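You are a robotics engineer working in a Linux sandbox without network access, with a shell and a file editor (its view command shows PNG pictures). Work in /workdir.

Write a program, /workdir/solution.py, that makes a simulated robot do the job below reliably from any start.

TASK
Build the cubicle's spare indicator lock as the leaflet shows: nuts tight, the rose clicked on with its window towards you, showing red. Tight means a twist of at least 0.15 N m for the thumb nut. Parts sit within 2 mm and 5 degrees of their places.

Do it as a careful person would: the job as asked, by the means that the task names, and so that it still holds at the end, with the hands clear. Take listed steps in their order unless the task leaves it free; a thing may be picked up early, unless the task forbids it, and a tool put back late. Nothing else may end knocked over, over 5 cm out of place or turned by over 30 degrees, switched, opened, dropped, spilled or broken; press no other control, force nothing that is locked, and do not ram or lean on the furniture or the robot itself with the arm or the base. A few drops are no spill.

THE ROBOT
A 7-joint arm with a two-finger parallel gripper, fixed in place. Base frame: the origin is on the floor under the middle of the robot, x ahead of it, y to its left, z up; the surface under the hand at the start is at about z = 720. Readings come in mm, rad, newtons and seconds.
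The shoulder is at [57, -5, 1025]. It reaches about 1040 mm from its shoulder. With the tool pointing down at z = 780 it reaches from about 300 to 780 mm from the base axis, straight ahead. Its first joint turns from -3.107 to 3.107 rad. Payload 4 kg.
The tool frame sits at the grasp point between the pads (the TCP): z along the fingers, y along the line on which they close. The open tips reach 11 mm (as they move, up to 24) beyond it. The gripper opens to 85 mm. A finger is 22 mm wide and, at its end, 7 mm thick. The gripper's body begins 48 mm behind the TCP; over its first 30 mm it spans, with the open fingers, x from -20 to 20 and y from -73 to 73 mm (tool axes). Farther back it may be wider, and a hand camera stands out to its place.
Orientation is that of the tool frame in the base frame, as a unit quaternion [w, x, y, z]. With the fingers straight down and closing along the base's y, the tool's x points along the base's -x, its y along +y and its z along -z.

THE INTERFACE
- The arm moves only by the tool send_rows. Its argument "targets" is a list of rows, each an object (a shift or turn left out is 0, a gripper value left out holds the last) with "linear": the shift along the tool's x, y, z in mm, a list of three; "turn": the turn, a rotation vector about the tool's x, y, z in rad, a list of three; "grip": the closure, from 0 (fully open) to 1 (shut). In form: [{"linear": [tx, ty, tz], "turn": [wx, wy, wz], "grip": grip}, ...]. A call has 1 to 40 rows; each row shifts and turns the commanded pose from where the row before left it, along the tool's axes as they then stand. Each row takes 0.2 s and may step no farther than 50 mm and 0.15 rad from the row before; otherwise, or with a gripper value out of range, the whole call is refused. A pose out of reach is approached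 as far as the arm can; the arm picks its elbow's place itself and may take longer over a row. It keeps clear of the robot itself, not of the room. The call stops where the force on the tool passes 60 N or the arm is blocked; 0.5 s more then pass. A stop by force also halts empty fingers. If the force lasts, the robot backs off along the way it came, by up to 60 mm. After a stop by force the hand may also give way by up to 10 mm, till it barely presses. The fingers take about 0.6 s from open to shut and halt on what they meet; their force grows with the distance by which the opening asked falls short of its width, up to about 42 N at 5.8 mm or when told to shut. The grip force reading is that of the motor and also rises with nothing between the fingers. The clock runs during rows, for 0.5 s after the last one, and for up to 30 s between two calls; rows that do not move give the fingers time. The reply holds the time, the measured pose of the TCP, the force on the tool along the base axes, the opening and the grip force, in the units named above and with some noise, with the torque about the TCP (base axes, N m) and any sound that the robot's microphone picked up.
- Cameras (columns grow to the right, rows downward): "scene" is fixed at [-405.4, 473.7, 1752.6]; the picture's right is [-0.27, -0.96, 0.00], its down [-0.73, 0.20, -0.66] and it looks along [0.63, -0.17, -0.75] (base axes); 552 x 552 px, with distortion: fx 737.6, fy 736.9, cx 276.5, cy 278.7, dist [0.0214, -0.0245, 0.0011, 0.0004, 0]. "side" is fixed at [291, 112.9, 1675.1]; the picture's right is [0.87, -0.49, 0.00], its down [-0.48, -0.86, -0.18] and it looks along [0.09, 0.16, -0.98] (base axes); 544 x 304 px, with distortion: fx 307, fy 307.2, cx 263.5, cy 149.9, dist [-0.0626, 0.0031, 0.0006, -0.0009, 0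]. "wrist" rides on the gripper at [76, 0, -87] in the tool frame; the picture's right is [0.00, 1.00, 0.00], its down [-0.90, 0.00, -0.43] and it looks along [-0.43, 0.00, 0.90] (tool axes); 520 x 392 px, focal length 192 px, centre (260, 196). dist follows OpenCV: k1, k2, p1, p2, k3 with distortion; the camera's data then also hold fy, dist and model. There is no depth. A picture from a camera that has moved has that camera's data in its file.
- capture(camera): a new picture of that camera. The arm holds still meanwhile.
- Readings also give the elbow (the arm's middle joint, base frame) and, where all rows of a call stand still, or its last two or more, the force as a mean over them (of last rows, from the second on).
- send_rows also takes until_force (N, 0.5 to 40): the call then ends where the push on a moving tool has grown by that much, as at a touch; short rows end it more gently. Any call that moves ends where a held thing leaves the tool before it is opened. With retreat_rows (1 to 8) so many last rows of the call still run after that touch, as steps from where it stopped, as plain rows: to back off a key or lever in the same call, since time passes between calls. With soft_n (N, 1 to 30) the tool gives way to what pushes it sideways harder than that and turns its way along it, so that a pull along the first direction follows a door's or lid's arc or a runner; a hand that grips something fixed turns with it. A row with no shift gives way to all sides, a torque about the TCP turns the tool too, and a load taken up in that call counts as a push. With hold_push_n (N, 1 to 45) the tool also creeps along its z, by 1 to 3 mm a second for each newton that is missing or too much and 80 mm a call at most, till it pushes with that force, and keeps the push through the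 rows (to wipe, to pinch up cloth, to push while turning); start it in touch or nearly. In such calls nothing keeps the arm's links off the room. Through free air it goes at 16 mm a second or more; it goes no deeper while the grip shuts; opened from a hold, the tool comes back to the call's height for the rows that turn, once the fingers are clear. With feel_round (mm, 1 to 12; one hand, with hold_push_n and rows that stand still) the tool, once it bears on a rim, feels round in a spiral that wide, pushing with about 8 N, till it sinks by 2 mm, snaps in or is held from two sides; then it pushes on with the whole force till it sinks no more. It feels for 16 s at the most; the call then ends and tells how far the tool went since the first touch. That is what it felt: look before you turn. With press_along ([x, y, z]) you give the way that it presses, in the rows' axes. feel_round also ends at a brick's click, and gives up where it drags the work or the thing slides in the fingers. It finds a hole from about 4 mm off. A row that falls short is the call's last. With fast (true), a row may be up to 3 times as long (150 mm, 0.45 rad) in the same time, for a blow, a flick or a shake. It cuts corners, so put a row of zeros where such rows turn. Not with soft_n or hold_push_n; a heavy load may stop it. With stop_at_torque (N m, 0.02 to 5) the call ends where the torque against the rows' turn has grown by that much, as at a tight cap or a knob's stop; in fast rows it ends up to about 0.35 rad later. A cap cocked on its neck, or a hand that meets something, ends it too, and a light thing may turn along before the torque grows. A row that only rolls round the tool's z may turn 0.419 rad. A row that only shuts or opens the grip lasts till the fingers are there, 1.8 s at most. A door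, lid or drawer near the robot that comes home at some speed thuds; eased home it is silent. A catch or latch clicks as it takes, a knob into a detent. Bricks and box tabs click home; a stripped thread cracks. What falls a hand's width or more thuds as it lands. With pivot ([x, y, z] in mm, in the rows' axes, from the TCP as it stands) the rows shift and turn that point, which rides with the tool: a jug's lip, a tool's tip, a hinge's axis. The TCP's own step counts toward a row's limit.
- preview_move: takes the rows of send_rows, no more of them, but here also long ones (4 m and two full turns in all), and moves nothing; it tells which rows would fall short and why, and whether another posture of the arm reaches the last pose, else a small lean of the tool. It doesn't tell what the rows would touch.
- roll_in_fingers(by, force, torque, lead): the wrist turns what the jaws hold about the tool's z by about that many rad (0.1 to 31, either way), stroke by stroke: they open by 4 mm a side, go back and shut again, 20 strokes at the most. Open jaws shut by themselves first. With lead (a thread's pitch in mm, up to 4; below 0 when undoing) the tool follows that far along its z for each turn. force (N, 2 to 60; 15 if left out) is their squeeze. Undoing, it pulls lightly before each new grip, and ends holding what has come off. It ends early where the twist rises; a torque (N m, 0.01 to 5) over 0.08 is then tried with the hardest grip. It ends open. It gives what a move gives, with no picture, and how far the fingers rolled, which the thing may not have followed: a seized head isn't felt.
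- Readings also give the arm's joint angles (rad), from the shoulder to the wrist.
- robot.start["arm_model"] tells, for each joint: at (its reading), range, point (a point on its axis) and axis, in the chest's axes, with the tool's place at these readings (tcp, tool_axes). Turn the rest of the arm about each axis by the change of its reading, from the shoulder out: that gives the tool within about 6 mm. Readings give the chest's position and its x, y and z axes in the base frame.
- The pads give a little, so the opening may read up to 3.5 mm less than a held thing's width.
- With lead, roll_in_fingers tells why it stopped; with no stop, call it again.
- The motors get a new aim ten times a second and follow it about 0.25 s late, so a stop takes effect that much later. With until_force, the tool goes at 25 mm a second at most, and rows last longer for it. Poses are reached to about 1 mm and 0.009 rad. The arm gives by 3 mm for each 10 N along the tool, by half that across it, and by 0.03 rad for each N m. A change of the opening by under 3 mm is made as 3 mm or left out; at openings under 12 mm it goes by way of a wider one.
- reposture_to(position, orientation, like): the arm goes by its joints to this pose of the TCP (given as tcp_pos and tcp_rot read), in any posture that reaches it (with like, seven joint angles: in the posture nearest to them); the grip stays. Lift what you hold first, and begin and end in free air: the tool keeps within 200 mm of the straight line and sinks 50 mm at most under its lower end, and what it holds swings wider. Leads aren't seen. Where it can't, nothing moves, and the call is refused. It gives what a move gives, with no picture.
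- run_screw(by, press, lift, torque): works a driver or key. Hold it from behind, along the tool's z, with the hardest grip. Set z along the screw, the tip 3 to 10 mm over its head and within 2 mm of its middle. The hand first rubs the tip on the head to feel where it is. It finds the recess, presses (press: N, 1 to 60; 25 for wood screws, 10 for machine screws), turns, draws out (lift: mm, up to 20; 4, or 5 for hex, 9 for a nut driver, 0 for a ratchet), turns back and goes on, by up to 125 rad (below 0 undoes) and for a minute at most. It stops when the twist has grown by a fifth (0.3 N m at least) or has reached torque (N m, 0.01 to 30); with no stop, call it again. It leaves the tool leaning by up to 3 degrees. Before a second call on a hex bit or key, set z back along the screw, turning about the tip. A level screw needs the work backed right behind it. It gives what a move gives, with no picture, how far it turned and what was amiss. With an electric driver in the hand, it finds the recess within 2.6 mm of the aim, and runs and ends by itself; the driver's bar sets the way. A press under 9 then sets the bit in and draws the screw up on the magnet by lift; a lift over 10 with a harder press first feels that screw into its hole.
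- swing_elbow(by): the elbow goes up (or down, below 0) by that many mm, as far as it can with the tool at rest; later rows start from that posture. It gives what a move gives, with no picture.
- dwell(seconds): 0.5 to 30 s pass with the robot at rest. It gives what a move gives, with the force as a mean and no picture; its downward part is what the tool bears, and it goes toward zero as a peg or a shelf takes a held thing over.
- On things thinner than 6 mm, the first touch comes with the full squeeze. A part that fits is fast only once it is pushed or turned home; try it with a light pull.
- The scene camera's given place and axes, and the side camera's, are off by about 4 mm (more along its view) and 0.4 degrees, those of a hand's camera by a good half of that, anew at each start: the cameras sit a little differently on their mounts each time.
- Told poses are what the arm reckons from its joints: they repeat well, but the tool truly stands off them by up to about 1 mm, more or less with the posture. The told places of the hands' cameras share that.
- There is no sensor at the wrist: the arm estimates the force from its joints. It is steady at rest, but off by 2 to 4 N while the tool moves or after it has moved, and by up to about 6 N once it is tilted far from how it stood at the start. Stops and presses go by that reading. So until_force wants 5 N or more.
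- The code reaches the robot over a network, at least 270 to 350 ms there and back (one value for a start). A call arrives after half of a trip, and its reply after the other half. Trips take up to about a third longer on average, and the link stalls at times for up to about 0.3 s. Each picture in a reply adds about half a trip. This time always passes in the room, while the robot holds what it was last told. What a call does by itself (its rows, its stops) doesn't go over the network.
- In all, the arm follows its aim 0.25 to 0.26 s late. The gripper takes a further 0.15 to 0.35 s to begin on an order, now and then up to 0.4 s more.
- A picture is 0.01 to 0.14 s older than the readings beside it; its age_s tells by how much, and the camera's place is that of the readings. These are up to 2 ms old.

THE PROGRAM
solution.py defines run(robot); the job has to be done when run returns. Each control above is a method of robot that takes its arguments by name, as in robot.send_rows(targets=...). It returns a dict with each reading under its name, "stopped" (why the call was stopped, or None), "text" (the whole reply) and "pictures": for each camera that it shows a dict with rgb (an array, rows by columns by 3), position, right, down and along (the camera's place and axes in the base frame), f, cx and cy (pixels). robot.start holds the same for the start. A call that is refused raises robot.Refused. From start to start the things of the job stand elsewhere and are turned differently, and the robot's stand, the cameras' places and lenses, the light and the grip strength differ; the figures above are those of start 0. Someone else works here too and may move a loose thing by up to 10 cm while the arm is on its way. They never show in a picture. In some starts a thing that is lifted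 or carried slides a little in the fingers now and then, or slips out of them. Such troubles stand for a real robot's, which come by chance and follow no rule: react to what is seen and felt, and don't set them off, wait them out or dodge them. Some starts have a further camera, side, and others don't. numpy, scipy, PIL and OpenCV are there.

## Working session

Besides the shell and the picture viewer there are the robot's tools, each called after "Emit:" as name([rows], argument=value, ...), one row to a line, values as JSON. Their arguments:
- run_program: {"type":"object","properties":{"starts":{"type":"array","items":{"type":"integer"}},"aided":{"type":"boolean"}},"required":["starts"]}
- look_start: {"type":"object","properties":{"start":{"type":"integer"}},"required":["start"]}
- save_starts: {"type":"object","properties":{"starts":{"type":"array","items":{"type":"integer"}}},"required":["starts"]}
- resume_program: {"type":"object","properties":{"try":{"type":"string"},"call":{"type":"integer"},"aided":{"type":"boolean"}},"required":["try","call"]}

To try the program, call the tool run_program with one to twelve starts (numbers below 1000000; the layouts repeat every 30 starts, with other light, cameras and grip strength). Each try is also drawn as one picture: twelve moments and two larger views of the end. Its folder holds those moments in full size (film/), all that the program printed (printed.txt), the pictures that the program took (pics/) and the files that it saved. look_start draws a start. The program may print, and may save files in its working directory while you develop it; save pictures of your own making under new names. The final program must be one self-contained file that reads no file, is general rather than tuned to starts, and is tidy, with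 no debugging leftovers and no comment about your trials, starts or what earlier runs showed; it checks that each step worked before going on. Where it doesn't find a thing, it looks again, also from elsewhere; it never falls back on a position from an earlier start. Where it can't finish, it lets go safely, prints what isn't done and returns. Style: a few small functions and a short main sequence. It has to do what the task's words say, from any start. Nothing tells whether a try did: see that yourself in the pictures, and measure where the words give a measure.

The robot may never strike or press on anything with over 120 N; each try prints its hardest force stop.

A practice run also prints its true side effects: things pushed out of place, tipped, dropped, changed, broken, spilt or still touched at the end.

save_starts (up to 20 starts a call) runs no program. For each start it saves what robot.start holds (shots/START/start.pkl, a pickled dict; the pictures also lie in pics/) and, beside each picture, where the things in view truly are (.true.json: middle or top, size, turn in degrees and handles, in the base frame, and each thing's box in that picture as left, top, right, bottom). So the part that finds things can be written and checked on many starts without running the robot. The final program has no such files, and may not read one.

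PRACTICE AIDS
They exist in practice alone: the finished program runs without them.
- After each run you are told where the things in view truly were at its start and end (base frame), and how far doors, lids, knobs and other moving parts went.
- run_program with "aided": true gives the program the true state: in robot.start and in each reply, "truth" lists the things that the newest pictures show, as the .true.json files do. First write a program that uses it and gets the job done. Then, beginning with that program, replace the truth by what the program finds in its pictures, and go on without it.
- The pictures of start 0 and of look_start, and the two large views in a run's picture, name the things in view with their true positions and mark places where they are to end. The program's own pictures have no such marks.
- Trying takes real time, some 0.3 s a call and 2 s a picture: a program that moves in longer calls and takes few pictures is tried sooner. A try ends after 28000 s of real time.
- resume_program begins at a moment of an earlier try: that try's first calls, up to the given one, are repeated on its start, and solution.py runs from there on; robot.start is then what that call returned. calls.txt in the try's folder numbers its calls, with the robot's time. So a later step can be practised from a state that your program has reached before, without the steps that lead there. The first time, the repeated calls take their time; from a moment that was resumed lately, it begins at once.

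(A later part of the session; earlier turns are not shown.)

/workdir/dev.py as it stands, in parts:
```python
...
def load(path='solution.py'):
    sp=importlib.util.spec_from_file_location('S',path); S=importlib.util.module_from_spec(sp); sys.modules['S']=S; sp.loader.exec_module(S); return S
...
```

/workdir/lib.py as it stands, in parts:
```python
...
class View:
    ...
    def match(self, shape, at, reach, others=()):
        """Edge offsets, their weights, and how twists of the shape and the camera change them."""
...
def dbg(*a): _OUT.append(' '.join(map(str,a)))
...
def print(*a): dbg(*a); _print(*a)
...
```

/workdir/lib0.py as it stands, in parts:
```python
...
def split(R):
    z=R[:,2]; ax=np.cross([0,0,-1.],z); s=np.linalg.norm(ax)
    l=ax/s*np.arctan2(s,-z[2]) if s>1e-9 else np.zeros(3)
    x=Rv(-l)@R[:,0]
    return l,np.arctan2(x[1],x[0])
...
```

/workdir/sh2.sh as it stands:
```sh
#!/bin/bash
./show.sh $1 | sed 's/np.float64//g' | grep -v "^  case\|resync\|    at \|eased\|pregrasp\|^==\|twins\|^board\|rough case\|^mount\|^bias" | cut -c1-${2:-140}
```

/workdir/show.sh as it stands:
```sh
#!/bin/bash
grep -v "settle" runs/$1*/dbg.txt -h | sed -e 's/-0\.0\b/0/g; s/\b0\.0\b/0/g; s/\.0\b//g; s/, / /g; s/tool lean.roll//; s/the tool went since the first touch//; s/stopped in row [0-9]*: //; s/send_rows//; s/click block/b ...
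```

```bash
cd /workdir; f(){ grep -v "^  case\|settle\|resync\|    at \|eased\|^==\|twins\|pregrasp\|^board\|rough case\|^mount\|^bias\|  held\|  gripped\|  lowered" runs/023_start$1/dbg.txt | sed 's/np.float64//g; s/tool lean.roll//' | cut -c1-135; }; for s in 5 13; do echo "--- $s"; f $s | grep -A22 "DROP cover"; done; echo --- 9;  f 9 | grep -A70 "DROP cover"
```

```text
--- 5
  DROP cover 0.74 [0.4, 14.6, 51.0, -0.1, 0.1, 0.2]
Trouble: dropped on purpose.
  find cover 1 0.08 [165.3, -164.4, -6.1, 0.3, 1.2, 179.8]
  find cover 2 0.08 [165.3, -164.4, -6.1, 0.3, 1.2, 179.8]
  places 18
  on case 0.25 [-0.2, 1.6, 20.1, -4.4, 28.4, -177.4]
Trouble: the cover is not to be seen.
  find cover 1 0.08 [-94.3, -161.2, -1.1, -0.0, 0.3, 179.9]
  find cover 2 0.09 [171.1, -158.3, -0.8, 12.9, -11.3, 173.1]
  places 18
  on case 0.27 [-0.2, 1.8, 19.9, -4.6, 29.1, -177.4]
Trouble: the cover is not to be seen.
  find cover 1 0.08 [171.9, -161.5, -2.0, 0.1, -0.5, 179.9]
  find cover 2 0.08 [171.9, -161.5, -2.0, 0.1, -0.5, 179.9]
  places 18
  on case 0.3 [0.1, 2.3, 19.6, 0.3, 37.0, -176.1]
Trouble: the cover is not to be seen.
  find cover 1 0.08 [-89.1, -166.1, -9.3, -0.1, 0.4, 180.0]
  find cover 2 0.08 [-89.1, -166.1, -9.3, -0.1, 0.4, 180.0]
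  places 19
  on case 0.31 [-0.2, 6.5, 14.0, 38.3, 0.0, -0.0]
  sits cover [0.1, 0.2, -0.1, -3.4, -0.2, 0.0] 0.28 0.21
  examine cover 0.32 [-0.0, 56.7, 13.9, 38.9, -0.2, 0.1]
--- 13
  DROP cover 0.76 [-1.1, 19.8, 51.3, -0.1, -0.1, -0.2]
Trouble: dropped on purpose.
  find cover 1 0.18 [-2.1, 22.4, 6.5, -0.0, 0.0, 0.9]
  find cover 2 0.46 [-2.0, 15.4, 21.6, 47.1, 0.1, 1.0]
  sits cover [0.1, 0.1, -2.5, 1.4, -0.2, 0.1] 0.28 0.28
  examine cover 0.39 [-2.3, 15.7, 21.9, 47.2, 0.3, 0.9]
  TRUE cover 48 seen 47 [0.  2.  0.5]
Trouble: there is no way to grip the cover.
  sits cover [-0.1, 0.1, 1.3, -7.5, 0.2, 0.2] 0.25 0.24
  examine cover 0.41 [-2.2, 15.5, 21.6, 47.4, 0.3, 0.9]
  TRUE cover 48 seen 47 [-0.1  1.8  0.2]
Trouble: there is no way to grip the cover.
  sits cover [0.0, 0.1, -2.7, 0.8, 0.0, 0.1] 0.28 0.28
  examine cover 0.41 [-2.1, 15.5, 21.8, 47.4, 0.2, 0.9]
  TRUE cover 48 seen 47 [0.  1.8 0.5]
Trouble: there is no way to grip the cover.
  sits cover [0.1, 0.1, -2.4, 0.8, 0.1, 0.1] 0.3 0.3
  examine cover 0.39 [-2.1, 15.5, 22.1, 47.4, 0.3, 0.9]
  TRUE cover 48 seen 47 [0.  1.8 0.7]
Trouble: there is no way to grip the cover.
  sits cover [0.0, 0.0, -2.4, 0.5, -0.0, 0.1] 0.28 0.28
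  examine cover 0.38 [-2.1, 15.5, 22.0, 47.5, 0.2, 1.0]
  TRUE cover 48 seen 48 [0.1 1.7 0.6]
--- 9
  DROP cover 0.09 [-0.4, -66.9, 44.4, 0.1, -0.1, 0.3]
Trouble: dropped on purpose.
  find cover 1 0.54 [-1.2, -67.0, 7.8, -0.7, -0.4, 0.3]
  find right nut 1 0.38 [-111.3, -72.7, -0.2, 0.4, -0.0, -135.0]
  find right nut 2 0.38 [-111.3, -72.7, -0.2, 0.4, -0.0, -135.0]
  examine cover 0.59 [-1.1, -66.7, 7.9, -0.7, -0.1, 0.1]
  TRUE cover 0 seen 0 [-1.   0.4  1. ]
    pressed 10 {} [-4.7, -1.7, 10.0] None []
    pressed 10 {} [0.6, 2.4, 9.7] None []
  examine cover 0.62 [-0.3, -71.4, 8.4, 0.1, 0.0, 0.3]
  TRUE cover 0 seen 0 [-0.7 -0.5  1.4]
  plan cover cost 0.37 seats True room 1.7 w 56 grasp [ 0.   0.  16.1] lean 0  [[0.0, -66.0], [0.0, -72.0]]
  sits cover [-0.0, -0.4, 0.6, -0.3, 0.2, 0.0] 0.58 0.58
  TRUE cover 0 seen 0 [-0.6  0.1  1.6]
  examine left nut 0.66 [111.9, -1.7, -0.1, 0.0, 0.0, -19.0]
  TRUE left nut 0 seen 0 [-1.2 -0.6 -0.4]
  plan left nut cost 0.04 seats True room 3.4 w 20 grasp [ 0.   0.  27.5] lean 0  [[0.0, -78.0], [0.0, -76.0]]
  sits left nut [0.1, 0.2, -1.4, -1.4, -0.5, -0.0] 0.55 0.63
  TRUE left nut 0 seen 1 [-0.7 -0.  -0.7]
  rolled 14.992 None 695.7 [0.672, 0.881, 0.246, 1.384, -0.236, 0.902, -1.066]
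  rolled 14.992 None 763.9 [0.644, 0.88, 0.206, 1.379, -0.211, 0.904, -1.07]
  rolled 7.906 the twist at the wrist rose to the torque asked for 816.6 [0.56, 0.88, 0.042, 1.365, -0.035, 0.904, -0.531]
  sits left nut [0.2, 0.0, -6.2, -3.0, -0.1, 0.0] 0.51 0.59
  TRUE left nut 0 seen 3 [-0.9 -0.2 -0.5]
  examine right nut 0.66 [-111.3, -73.4, -0.2, -3.8, -5.1, -134.9]
  TRUE right nut 0 seen 5 [-1.1 -0.1 -0.6]
#### pretend flipped
  examine right nut 0.66 [-110.9, -72.2, 12.0, 67.7, -163.5, 5.1]
  TRUE right nut 0 seen 176 [-0.9 -0.  -0.3]
  plan right nut cost 6.83 seats False room 1.0 w 20 grasp [  8.8  -0.  -15.2] lean 157  [[19.0, 145.0], [50.0, 112.0]]
  examine right nut 0.49 [-131.7, 23.7, 10.3, -107.6, -49.1, 116.2]
  TRUE right nut 90 seen 90 [-0.5 -0.3 -0.1]
  plan right nut cost 4.59 seats False room 3.1 w 20 grasp [-15.8  -9.1  18.4] lean 41  [[49.0, -73.0], [13.0, -73.0]]
  examine right nut 0.59 [-135.4, 26.7, -0.3, -0.3, 0.2, 121.0]
  TRUE right nut 180 seen 0 [-0.8  0.5 -0.6]
  plan right nut cost 0.04 seats True room 3.3 w 20 grasp [ 0.   0.  27.5] lean 0  [[0.0, -38.0], [0.0, -112.0]]
  sits right nut [-0.5, 0.3, -5.6, -2.3, 1.0, 0.0] 0.46 0.55
  TRUE right nut 180 seen 2 [-0.3 -0.3  0.1]
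  rolled 14.992 None 1121.2 [0.476, 1.012, 0.223, 1.066, -0.229, 1.087, -1.101]
  rolled 14.992 None 1191.5 [0.469, 0.997, 0.202, 1.1, -0.208, 1.045, -1.101]
  rolled 14.992 None 1261.5 [0.475, 1.019, 0.206, 1.047, -0.19, 1.1, -1.124]
  rolled 14.992 None 1331.6 [0.471, 1.019, 0.206, 1.045, -0.199, 1.108, -1.127]
  sits right nut [0.1, -0.7, -5.3, -3.2, 0.7, 0.0] 0.51 0.58
  examine right nut 0.58 [51.3, 64.9, 30.9, -4.5, 1.4, 0.3]
  TRUE right nut 180 seen 175 [-0.5 -0.5  0.5]
  plan right nut cost 6.73 seats False room 1.3 w 20 grasp [ -0.   10.9 -14.1] lean 130  [[46.0, 23.0], [23.0, -71.0]]
  examine right nut 0.48 [97.5, -57.4, 10.1, 39.0, 81.1, 14.1]
  TRUE right nut 90 seen 90 [-0.9 -0.1 -0.1]
  plan right nut cost 4.59 seats False room 3.0 w 20 grasp [-15.8  -9.1  18.4] lean 41  [[49.0, -77.0], [13.0, -74.0]]
  examine right nut 0.65 [124.0, -76.2, -0.3, 0.1, -0.0, -179.0]
  TRUE right nut 0 seen 0 [-0.3  0.2 -0.6]
  plan right nut cost 0.04 seats True room 3.2 w 20 grasp [ 0.   0.  27.5] lean 0  [[0.0, 52.0], [0.0, -112.0]]
  sits right nut [0.3, 0.1, -1.0, -3.3, -0.9, 0.0] 0.54 0.61
  TRUE right nut 0 seen 3 [-0.8 -0.3 -0.3]
  rolled 14.992 None 1617.0 [0.468, 1.018, 0.197, 1.056, -0.194, 1.091, -1.129]
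  rolled 14.992 None 1686.5 [0.464, 1.021, 0.195, 1.047, -0.195, 1.1, -1.108]
  rolled 8.552 the twist at the wrist rose to the torque asked for 1737.8 [0.382, 1.012, -0.019, 1.063, 0.03, 1.063, -0.229]
  sits right nut [0.1, 0.3, -5.7, -1.2, -3.0, 0.0] 0.5 0.58
  TRUE right nut 0 seen 3 [-0.7 -0.3 -0. ]
  examine disc 0 False
Trouble: the disc is not where it was.
  find disc 1 0.04 [233.2, 53.4, 4.0, 0.0, -0.0, -139.9]
  find disc 2 0.54 [245.4, 60.8, 2.2, -51.4, 1.3, 168.7]
  examine disc 0.64 [244.9, 61.0, 1.5, -51.4, 2.0, 168.8]
  TRUE disc 34 seen 34 [-0.3 -0.5 -0.3]
  plan disc cost 2.89 seats False room 3.6 w 34 grasp [ 0.  0. 33.] lean 0  [[34.0, 122.0], [0.0, 121.0]]
  examine disc 0.67 [120.4, -75.2, 0.2, 0.3, 0.3, 175.7]
  TRUE disc 0 seen 0 [-0.3 -0.4 -0.1]
  plan disc cost 0.00 seats True room 5.2 w 34 grasp [ 0.  0. 33.] lean 0  [[0.0, 121.0], [0.0, -73.0]]
  sits disc [-0.2, 0.6, 0.2, 0.2, 0.5, 0.4] 0.52 0.52
  TRUE disc 0 seen 1 [-0.5 -0.2 -0.1]
```

View /workdir/runs/023_start5/film.png

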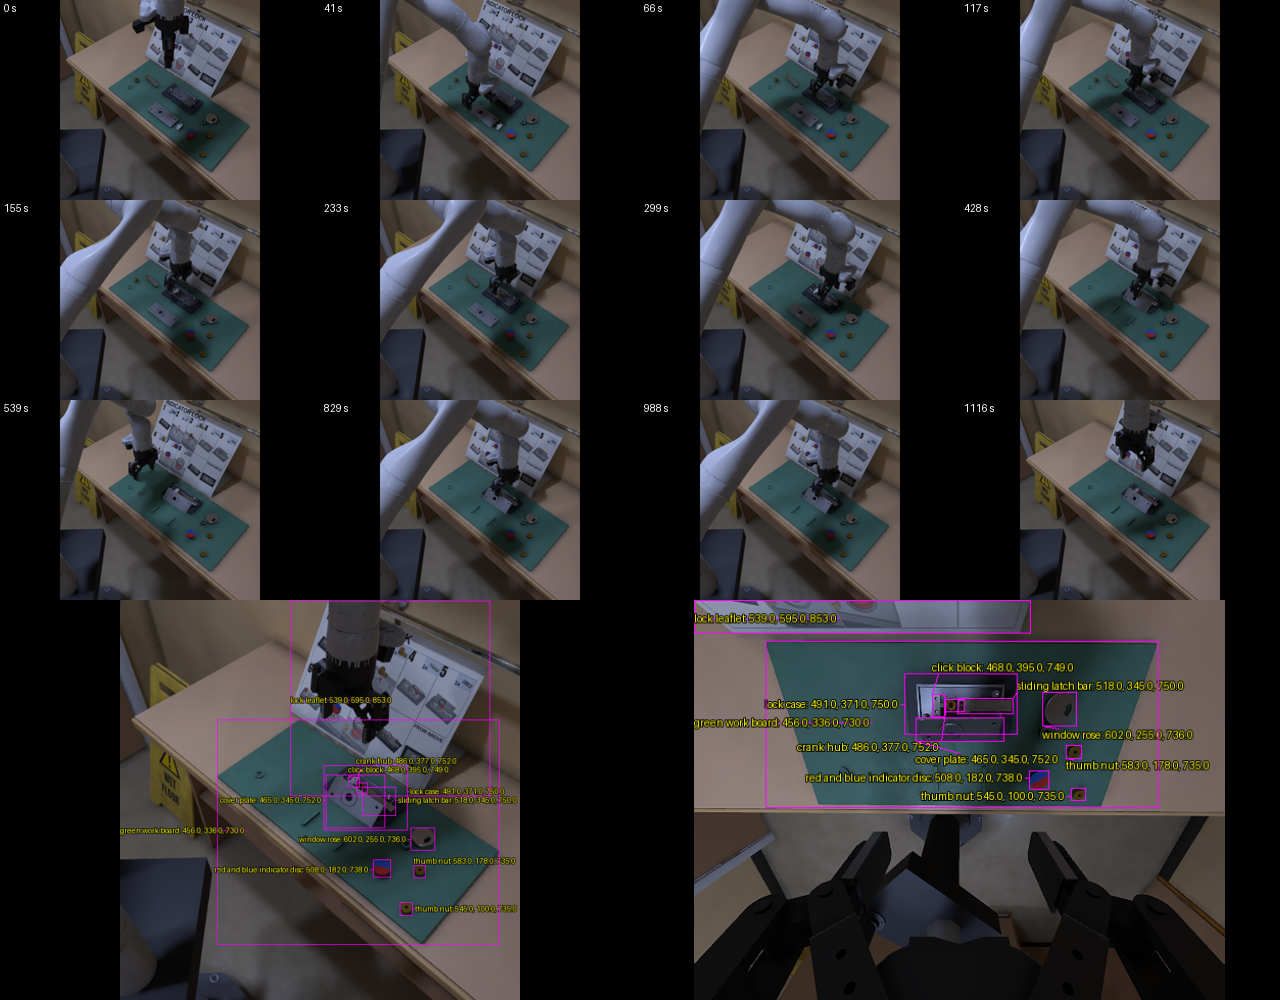

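```bash
cd /workdir && f(){ grep -v "^  case\|settle\|resync\|    at \|eased\|^==\|twins\|pregrasp\|^board\|rough case\|^mount\|^bias\|  held\|  gripped\|  lowered\|rolled\|pressed" runs/023_start$1/dbg.txt | sed 's/np.float64//g; s/tool lean.roll//; s/\.0\([],]\)/\1/g; s/, / /g' | cut -c1-115; }; echo --- 14; f 14 | awk '/DROP cover/{p=1} p' | grep -v nut | head -75;  echo --- 18; f 18 | grep -v "nut\|hub\|bar" | head -90
```

```text
--- 14
  DROP cover 0.63 [-0.8 3.2 50.3 0.1 0 0.1]
Trouble: dropped on purpose.
  find cover 1 0.2 [0.3 8.6 12.9 0.2 0.2 0.1]
  find cover 2 0.59 [0.3 4.8 16.5 34.1 -0.2 0.1]
  examine cover 0.55 [0.2 4.9 16.3 34.1 0 -0]
  TRUE cover 34 seen 34 [ 1.4 -0.7 -0.5]
  examine cover 0.03 [-305.3 29.9 20.5 38.4 48.7 88.2]
Trouble: the cover is not where it was.
  find cover 1 0.45 [-105.1 -2.4 6.2 1.5 0.1 -2.9]
  examine cover 0.52 [-104.6 -3 6.6 12.9 -0.3 -2.9]
  TRUE cover 16 seen 14 [ 1.2 -0.7 -1.3]
  examine cover 0.63 [-254.3 -0.8 0.5 0.2 -0.2 -3.1]
  TRUE cover 0 seen 0 [ 1.6 -0.6  0.2]
  plan cover cost 1.66 seats True room 3.5 w 56 grasp [-52.    0.   16.1] lean 0  [[0 66] [0 94]]
  sits cover [0.3 0.3 0.1 -0.4 -0.1 0.2] 0.55 0.55
  TRUE cover 0 seen 0 [ 0.8 -0.8 -0.2]
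   !call 450 send_rows 1322.6 [636.1 323.4 800.5] 0.0 stopped in row 13: the held thing left the tool []
Trouble: the move ended early: stopped in row 13: the held thing left the tool; the commanded pose is now the measu
  examine disc 0.64 [232.5 -132.7 0.3 0.1 0.2 66.9]
  TRUE disc 0 seen 0 [ 0.9 -1.2 -1.3]
  plan disc cost 0.00 seats True room 5.8 w 34 grasp [ 0.  0. 33.] lean 0  [[0 14] [0 -83]]
  sits disc [-0.1 -0.5 -0 0.4 -0.1 -0.3] 0.66 0.66
  TRUE disc 0 seen 0 [ 1.5 -1.1 -1.6]
  examine rose 0.63 [217.4 12.4 0.2 -0.1 -0.2 -49.1]
  TRUE rose 0 seen 0 [ 0.8 -0.9 -1.3]
  plan rose cost 7.46 seats False room 1.5 w 48 grasp [ 9.7  2.6 23.2] lean 50  [[50 -95] [58 111]]
  examine rose 0.1 [201.8 -97.2 19.8 -116.2 -116 8.6]
Trouble: the rose is not where it was.
  find rose 1 0.41 [205.4 -101 2.4 -0.8 -0.1 -12.4]
  examine rose 0.38 [205.5 -101 2.3 0.1 1 147.9]
  TRUE rose 180 seen 179 [ 1.3 -1.5 -1. ]
#### flipped rose True
  find rose 1 0.34 [204.9 -104.9 -4 0.4 0.3 -33.9]
  examine rose 0.35 [206.8 -100.9 14.2 -4.6 -179.7 1.7]
  TRUE rose 180 seen 179 [ 1.2 -1.6 -1.5]
  plan rose cost 8.44 seats False room 3.0 w 48 grasp [  0.   -8.7 -10.8] lean 130  [[49 -150] [64 107]]
  examine rose 0.13 [195.6 -100.8 11.8 -21.2 7.8 -110.6]
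Trouble: the rose is not where it was.
  find rose 1 0.08 [206.3 -96.8 2.6 -0.1 -0.1 101.5]
  find rose 2 0.12 [187.6 -140.8 16.2 -117.5 -47.6 -24.6]
  places 67
  on case 0.21 [23.1 -7.7 13 0.5 20.9 78.4]
Trouble: the rose is not to be seen.
  find rose 1 0.09 [194.9 -116.5 2.4 -0.3 -0 -17.9]
  find rose 2 0.09 [194.9 -116.5 2.4 -0.3 -0 -17.9]
  places 67
  on case 0.24 [45.3 -7.2 14.1 31.1 -27.1 -127.6]
Trouble: the rose is not to be seen.
  find rose 1 0.08 [193.4 -99.4 0.7 -0.1 -0.3 -99.2]
  find rose 2 0.1 [206.5 -120.1 7 43.5 12 -24.2]
  places 67
  on case 0.36 [-18.2 -7.9 10.9 -30.1 15.1 -79.3]
  sits rose [2.9 0.2 -6.6 0.3 -5.8 -0] 0.17 0.17
  examine rose 0.24 [-17 46 11.1 -35.5 8 -38.1]
Trouble: the rose is not where it was.
  find rose 1 0.07 [206.5 -96.3 3.1 -0.1 -0 -5.9]
  find rose 2 0.07 [206.5 -96.3 3.1 -0.1 -0 -5.9]
  places 70
  on case 0.31 [-17.8 -7.1 14.8 -18.6 1 86.3]
  sits rose [-0.5 -1.9 -3.4 -2.5 -0.3 -2.4] 0.18 0.18
  examine rose 0.3 [-12.3 47.8 15.6 -4.8 10.7 -7.5]
  TRUE rose 0 seen 12 [-40.8 256.   14. ]
Trouble: there is no way to grip the rose.
  sits rose [-0.3 -1.8 -3.6 -2.6 0.1 0.2] 0.17 0.17
  examine rose 0.29 [-12.3 47.9 15.2 -4 10.9 -7.6]
  TRUE rose 0 seen 12 [-40.9 255.9  13.6]
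Trouble: there is no way to grip the rose.
  sits rose [-0.5 -1.8 -3.7 -2.5 0.5 0.2] 0.2 0.2
  examine rose 0.34 [-11.9 47.9 15.5 -3 9.9 -7.6]
  TRUE rose 0 seen 10 [-40.8 255.6  13.9]
Trouble: there is no way to grip the rose.
  sits rose [-0.2 -1.9 -3.6 -3 -0.2 -0.7] 0.17 0.17
  examine rose 0.36 [-11.7 48.1 15.6 -2.3 9.3 -7.7]
  TRUE rose 0 seen 10 [-40.5 255.6  14.1]
Trouble: there is no way to grip the rose.
--- 18
  find disc 1 0.65 [192.9 39.5 -0 -0.1 -0.1 61.4]
  find rose 1 0.56 [189.4 -87.7 -0.3 -0.3 0.1 111.8]
  find click block 1 0.58 [-264.8 -75.2 -0.5 -0.1 0.1 -172.6]
  examine click block 0.63 [-264.5 -75.3 -0.2 0.1 -0.3 -172.4]
  TRUE click block 0 seen 0 [-0.6  0.3 -0.1]
  plan click block cost 5.93 seats False room 1.1 w 30.0 grasp [11.6  0.  27.2] lean 23  [[23 67] [51 89]]
  examine click block 0.48 [-163.3 -55.9 6 -121.6 -15.9 -117.3]
  TRUE click block 90 seen 92 [-0.7  0.4 -0.7]
  plan click block cost 7.01 seats False room 1.7 w 30.0 grasp [19.4 -0.  -7.3] lean 139  [[47 -94] [21 -92]]
  examine click block 0.56 [-158.7 -54.5 -0.4 0 -0.3 14.8]
  TRUE click block 180 seen 180 [-0.6  1.  -0.3]
#### flipped click block True
  find click block 1 0.52 [-159.7 -54.3 -0.1 -0.1 0.2 15]
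  examine click block 0.53 [-159.6 -54.4 0 -0.4 -0.1 14.4]
  TRUE click block 180 seen 179 [-0.6  1.1  0.2]
  plan click block cost 6.81 seats False room 1.4 w 30.0 grasp [ 11.6  -0.  -14.4] lean 157  [[22 -92] [50 89]]
  examine click block 0.46 [-150.6 -52.2 6 12.6 -90.4 11.9]
  TRUE click block 90 seen 91 [-0.7  0.7 -0.7]
  plan click block cost 5.31 seats False room 0.9 w 30.0 grasp [19.4  0.  20.1] lean 41  [[50 -94] [24 -92]]
  examine click block 0.71 [-159.9 -55.2 -0.2 0.1 -0.2 15.4]
  TRUE click block 0 seen 0 [-1.4  0.7 -0.1]
  plan click block cost 0.49 seats True room 1.0 w 30.0 grasp [ 0.   0.  28.4] lean 0  [[0 -93] [0 -94]]
  sits click block [0.3 0.1 0.3 -0.2 -1.2 0.2] 0.6 0.6
  TRUE click block 0 seen 1 [-1.   0.4  0.1]
   !call 236 send_rows 564.0 [410.3 523 817.1] 0.0 stopped in row 7: the held thing left the tool []
Trouble: the move ended early: stopped in row 7: the held thing left the tool; the commanded pose is now the measur
  examine cover 0.61 [0.6 -74.5 8.1 -0.4 0.1 -0]
  TRUE cover 0 seen 0 [-0.7  0.4  0.7]
  plan cover cost 0.04 seats True room 3.5 w 56 grasp [ 0.   0.  16.1] lean 0  [[0 -91] [0 -91]]
  DROP cover 0.34 [1 -35.7 46.6 -0.1 0.1 0]
Trouble: dropped on purpose.
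  find cover 1 0.42 [0 -37.2 2.9 -0.7 -0.8 1.1]
  examine cover 0.53 [-0.3 -36.7 5.4 -10.6 0.3 1]
  TRUE cover 11 seen 11 [-0.4  0.4 -0.1]
  examine cover 0.65 [-0.2 -70.2 8.1 0.1 0.1 1.7]
  TRUE cover 0 seen 0 [-0.4  1.2  0.7]
  plan cover cost 1.01 seats True room 1.0 w 56 grasp [-25.    0.   14.1] lean 0  [[0 -92] [0 -93]]
  sits cover [-0.2 0.8 0.2 -0.2 0.3 -0.1] 0.56 0.56
  TRUE cover 0 seen 0 [-0.6  0.5  0.8]
   !call 406 send_rows 983.6 [442.5 468.6 790] 20.7 stopped in row 8: it sank and bears again or is held from two s
  examine disc 0.69 [191.3 39.6 0.6 0.2 0.3 61.5]
  TRUE disc 0 seen 0 [-0.4  0.2 -0.2]
  plan disc cost 0.00 seats True room 5.6 w 34 grasp [ 0.  0. 33.] lean 0  [[0 -12] [0 -92]]
  sits disc [0.1 -0.4 0.2 0.1 -0 -0.6] 0.65 0.65
  TRUE disc 0 seen 0 [-1.2  0.2 -0.5]
  examine rose 0.63 [188.5 -87.3 0.3 0.4 -0.2 111.7]
  TRUE rose 0 seen 0 [-0.3  0.5 -0.4]
  plan rose cost 6.96 seats False room 3.1 w 48 grasp [-8.7  0.  24.8] lean 50  [[50 -137] [56 96]]
   !call 544 send_rows 1577.0 [553.8 223.4 790] 28.3 stopped in row 25: the held thing left the tool []
Trouble: the move ended early: stopped in row 25: the held thing left the tool; the commanded pose is now the measu
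   !call 556 send_rows 1600.7 [447.1 370 985] 14.8  ['out of reach approached as far as the arm can: row 17 (row 17
  examine rose 0.03 [189 -58.6 22.4 144.3 47.4 65.1]
Trouble: the rose is not where it was.
  find rose 1 0.46 [228.1 -62.6 2.2 -0.5 0.6 -2.5]
  examine rose 0.44 [228.5 -62.4 14.5 178.8 14.2 -1.4]
  TRUE rose 180 seen 179 [-1.3  0.3 -0.3]
#### flipped rose True
  find rose 1 0.47 [230 -62.5 2 -0.8 0.7 -26.6]
  examine rose 0.42 [230.4 -62.1 15.3 26.7 -177.3 0.1]
  TRUE rose 180 seen 179 [-1.1  0.6  0.3]
  plan rose cost 8.36 seats False room 3.0 w 48 grasp [  8.7  -0.  -10.8] lean 130  [[49 -50] [64 -78]]
  examine rose 0.05 [230.2 -75.6 27.7 -1.9 -142.7 -43.1]
Trouble: the rose is not where it was.
  find rose 1 0.38 [198.6 -64.7 2.8 -0.1 -0.1 17.1]
  examine rose 0.41 [198.9 -64.8 14.9 161.8 -76.9 -0.8]
  TRUE rose 180 seen 179 [-1.3  1.  -0. ]
  plan rose cost 8.38 seats False room 3.3 w 48 grasp [  8.7  -0.  -10.8] lean 130  [[50 -120] [64 96]]
  examine rose 0.6 [202.6 -56.9 0.2 0.4 -0.5 167.8]
  TRUE rose 0 seen 0 [-1.   0.8 -0.6]
  plan rose cost 0.04 seats True room 4.3 w 48 grasp [ 0.   0.  25.1] lean 0  [[0 99] [0 -92]]
   !call 725 send_rows 2034.4 [481.9 452.7 780.7] 47.6 stopped in row 8: it sank and bears again or is held from tw
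Trouble: the rose has slid in the fingers.
  examine rose 0.64 [202.7 -56.8 0.3 -0 -0 167.2]
  TRUE rose 0 seen 0 [-0.9  0.9 -0.4]
  plan rose cost 0.04 seats True room 4.4 w 48 grasp [ 0.   0.  25.1] lean 0  [[0 98] [0 -92]]
   !call 761 send_rows 2109.3 [482.4 452.9 780.4] 47.6  ['heard: snap']
  sits rose [0.1 -0.1 0.7 -0.2 -0.1 0.1] 0.67 0.67
  TRUE rose 0 seen 0 [-0.9  0.9  0.1]
The lock is assembled.
```

```bash
cd /workdir && python - <<'E'
import pickle,glob,re,numpy as np
# natural slips: part, height over pick, distance carried
for f in sorted(glob.glob('runs/0[12]*/dbg.txt')):
    L=open(f).read().split('\n'); part=None
    for i,l in enumerate(L):
        m=re.match(r'  plan (.*?) cost',l)
        if m: part=m[1]
        if '!call' in l and 'left the tool' in l:
            n=int(l.split()[1]); C=pickle.load(open(f.replace('dbg.txt','calls.pkl'),'rb')) if glob.glob(f.replace('dbg.txt','calls.pkl')) else None
            if not C: print(f[5:17],part); continue
            k=[j for j,c in enumerate(C) if c[0]==n][0]; g=k
            while g>0 and C[g-1][4]['finger_force']>15 and C[g-1][3]>=1 and k-g<12: g-=1
            print(f[5:17],part,'calls after grip',k-g,'dt',round(C[k][4]['time']-C[g][4]['time'],1),'moved',np.round(np.subtract(C[k][4]['tcp_pos'],C[g][4]['tcp_pos'])).tolist())
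        if 'slid in the fingers' in l: print(f[5:17],part,'SLID')
E
```

```text
015_start31/ crank hub SLID
015_start31/ right nut
015_start36/ left nut
015_start36/ rose SLID
015_start82/ latch bar
015_start82/ latch bar
017_start38/ latch bar SLID
017_start41/ crank hub calls after grip 2 dt 5.5 moved [77.0, -5.0, 40.0]
017_start41/ crank hub calls after grip 2 dt 2.6 moved [-0.0, -0.0, 57.0]
017_start56/ left nut calls after grip 2 dt 4.3 moved [-10.0, 61.0, 40.0]
018_start38/ cover calls after grip 0 dt 0.0 moved [0.0, 0.0, 0.0]
018_start60/ cover calls after grip 0 dt 0.0 moved [0.0, 0.0, 0.0]
020_start32/ cover calls after grip 0 dt 0.0 moved [0.0, 0.0, 0.0]
020_start32/ cover calls after grip 0 dt 0.0 moved [0.0, 0.0, 0.0]
021_start100 rose SLID
021_start103 left nut calls after grip 2 dt 4.5 moved [-75.0, 175.0, 45.0]
021_start108 left nut calls after grip 2 dt 4.6 moved [-62.0, 104.0, 49.0]
021_start91/ crank hub calls after grip 2 dt 2.7 moved [0.0, -1.0, 55.0]
021_start91/ latch bar calls after grip 2 dt 2.8 moved [-0.0, 0.0, 55.0]
021_start97/ click block calls after grip 2 dt 4.0 moved [115.0, -61.0, 57.0]
021_start97/ latch bar calls after grip 2 dt 3.4 moved [22.0, -12.0, 56.0]
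021_start97/ latch bar SLID
021_start97/ latch bar calls after grip 2 dt 3.4 moved [37.0, -31.0, 56.0]
021_start97/ latch bar SLID
021_start97/ latch bar SLID
023_start14/ right nut calls after grip 2 dt 4.8 moved [-51.0, 44.0, 47.0]
023_start18/ latch bar calls after grip 2 dt 3.7 moved [63.0, -62.0, 56.0]
023_start18/ rose calls after grip 2 dt 7.7 moved [30.0, 21.0, 36.0]
023_start18/ rose SLID
023_start27/ rose SLID
```

```bash
cd /workdir && for s in 18 27 9; do echo "--- $s"; awk '/plan disc/{p=1} p' runs/023_start$s/dbg.txt | grep -v "settle\|resync\|^==\|twins\|^board" | sed 's/np.float64//g; s/tool lean.roll//; s/\.0\([],]\)/\1/g; s/, / /g' | awk '/plan rose.*seats True/{q=1} /sits disc/{print} q' | cut -c1-175 | head -32; done; grep -c "sank and bears" runs/017*/dbg.txt
```

```text
--- 18
  sits disc [0.1 -0.4 0.2 0.1 -0 -0.6] 0.65 0.65
  plan rose cost 0.04 seats True room 4.3 w 48 grasp [ 0.   0.  25.1] lean 0  [[0 99] [0 -92]]
  pregrasp [-0.4 0.2 -0 -0 -0 -0.1] 0.61
  gripped 47.6 32.1 [-0.2 -0.4 -0.4 -0.2 -0.3 -0.1]
  held 47.6 [-0.4 0 -0 0.1 -0.1 0.8] 0.55 [-0.2 0 -0.3 0.1 0.1 0.9] 0.55 true [0.6 -0 -0.2] T1
  case 1 [0.1 0 0 0 -0 -0.2] 0.58 0.54
  lowered [0.1 0 -2.7 0 -0.5 -0.1] [-1.7 -1.8 -1.4] False
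    at [0.1 0 -2.7 0 -0.5 -0.1]
    at [0.1 0 -2.7 0 -0.5 -0.1]
    pressed 30 {} [-11.1 -10.8 30.3] None []
    eased [-4.1 -2.7 4.6] [0.1 0.1 -0.2 -0.1 0.1 -0]
   !call 725 send_rows 2034.4 [481.9 452.7 780.7] 47.6 stopped in row 8: it sank and bears again or is held from two sides []
    pressed 30 {'feel_round': 3} [-0.1 -0.6 -0.7] stopped in row 8: it sank and bears again or is held from two sides; the commanded pose is now the measured one ['the tool we
    eased [0 -0.5 -1.1] [0 0 0 0 0 0]
  held 47.6 [-2 0 -0 0 0 3.4] 0.14 [-0.1 0 -5 0 -0.1 -0.5] 0.52 true [0.9 -0.5 -5] T0
Trouble: the rose has slid in the fingers.
  lowered [0.1 0.3 5.9 0.1 -0.1 -0.3] [-0.9 -2.3 -2.5] True
  examine rose 0.64 [202.7 -56.8 0.3 -0 -0 167.2]
  TRUE rose 0 seen 0 [-0.9  0.9 -0.4]
  plan rose cost 0.04 seats True room 4.4 w 48 grasp [ 0.   0.  25.1] lean 0  [[0 98] [0 -92]]
  pregrasp [-0.2 -0.1 -0 -0 -0 -0] 0.61
  gripped 47.6 31.7 [0 -0.1 1.1 0.1 -0.1 -0.1]
  held 47.6 [-0.5 0.1 -0 0 -0.1 0.6] 0.59 [-0.3 0.1 -0.3 0 0.1 0.4] 0.59 true [0.3 -0.2 -0.7] T0
  case 1 [0.3 0.2 0 0 -0 -0.3] 0.55 0.5
  lowered [0.2 0.3 1.3 0 -0.1 0.2] [-1.2 -3.1 2.8] False
    at [0.2 0.3 1.3 0 -0.1 0.2]
    at [0.2 0.3 1.3 0 -0.1 0.2]
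   !call 761 send_rows 2109.3 [482.4 452.9 780.4] 47.6  ['heard: snap']
    pressed 30 {} [-8.4 -9.3 30] None []
    eased [-1 -1.1 5.2] [-0.1 -0.1 -0.1 0 0 -0]
  case 3 [-0.2 0.3 0.4 -0 0 -0.1] 0.74 0.58
  sits rose [0.1 -0.1 0.7 -0.2 -0.1 0.1] 0.67 0.67
--- 27
  sits disc [0.1 -0.1 -0 0.9 -0.1 -0.8] 0.61 0.61
  plan rose cost 0.04 seats True room 4.3 w 48 grasp [ 0.   0.  25.1] lean 0  [[0 80] [0 -83]]
  pregrasp [-0 0.1 0 -0 0 0.1] 0.56
  gripped 47.7 42.0 [-0.3 -0 -0.1 -0.4 0.2 0.2]
  held 47.7 [-0.6 -0.1 0 0 -0 -0.3] 0.11 [-0.3 0.1 -4.8 -0 -0.3 -0.7] 0.49 true [-0.5 -0.7 -5.1] T0
Trouble: the rose has slid in the fingers.
  lowered [0 -0.5 6.3 -0.3 -0.1 -0.3] [2.3 1.2 2.9] True
  examine rose 0.59 [198.5 72.7 0.3 -0.2 0.3 144.5]
  TRUE rose 0 seen 0 [-0.  -1.  -0.4]
  plan rose cost 0.04 seats True room 4.4 w 48 grasp [ 0.   0.  25.1] lean 0  [[0 79] [0 -83]]
  pregrasp [-0.1 -0.2 0 -0 0 0] 0.55
  gripped 47.7 42.0 [-0.6 -0.3 1.5 -0 0.2 -0]
  held 47.7 [-0.3 0.1 0 -0 0.1 0.2] 0.51 [-0.4 0.1 0.3 -0 -0 0.3] 0.52 true [-0.1 -0.6 -0] T0
  case 1 [0.4 -0.2 0 0 -0 -0.1] 0.63 0.49
  lowered [0.1 0.1 1.5 0 0 0.3] [-2.7 0.9 1.6] True
    at [0.1 0.1 1.5 0 0 0.3]
    at [0.1 0.1 1.5 0 0 0.3]
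   !call 614 send_rows 1836.2 [552.8 382 780.6] 47.7  ['heard: snap']
    pressed 30 {} [-11.5 -6 29.1] None []
    eased [-3.3 0.4 5.6] [0 0 0 0 -0 -0]
  case 3 [-0 0 0.2 -0 -0 0] 0.66 0.65
  sits rose [0.1 0 0.5 0.1 -0.1 0.3] 0.59 0.59
  TRUE rose 0 seen 0 [-0.1 -1.2 -0.2]
  case 3 [-0 0 0.2 -0 -0 -0] 0.66 0.65
The lock is assembled.
--- 9
  sits disc [-0.2 0.6 0.2 0.2 0.5 0.4] 0.52 0.52
  plan rose cost 0.04 seats True room 4.7 w 48 grasp [ 0.   0.  25.1] lean 0  [[0 -35] [0 -73]]
  pregrasp [0 -0.1 -0 0 0 -0.1] 0.58
  gripped 47.6 32.7 [-0.4 -0.4 -0.1 0.1 0.1 0.1]
  held 47.6 [-0 0 -0 0.1 -0.1 -0] 0.51 [-0 0 0.1 0.1 -0.2 -0.1] 0.51 true [0.1 -0.4 0.4] T0
  case 1 [0.4 -0 0 0 -0 -0.2] 0.58 0.44
  lowered [0.2 0.3 2 0.1 -0 -0.2] [-2.9 -0.5 -0.9] True
    at [0.2 0.3 2 0.1 -0 -0.2]
    at [0.2 0.3 2 0.1 -0 -0.2]
   !call 596 send_rows 2004.3 [587 274.2 780.8] 47.6  ['heard: snap']
    pressed 30 {} [-14.5 -6 30.8] None []
    eased [-4.9 -2.1 2] [0.1 -0.1 0 0 0 -0]
  case 3 [-0.1 0.1 0.4 -0 -0 0.1] 0.68 0.67
  sits rose [-0 -0 0.5 0.1 0.3 0] 0.67 0.67
  TRUE rose 0 seen 0 [-0.8  0.4  0.3]
  case 3 [0 -0 0.4 -0 -0 0] 0.69 0.67
The lock is assembled.
runs/017_start32/dbg.txt:0
runs/017_start38/dbg.txt:0
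runs/017_start41/dbg.txt:6
runs/017_start49/dbg.txt:2
runs/017_start50/dbg.txt:0
runs/017_start54/dbg.txt:2
runs/017_start56/dbg.txt:0
runs/017_start60/dbg.txt:0
runs/017_start63/dbg.txt:2
runs/017_start82/dbg.txt:0
```

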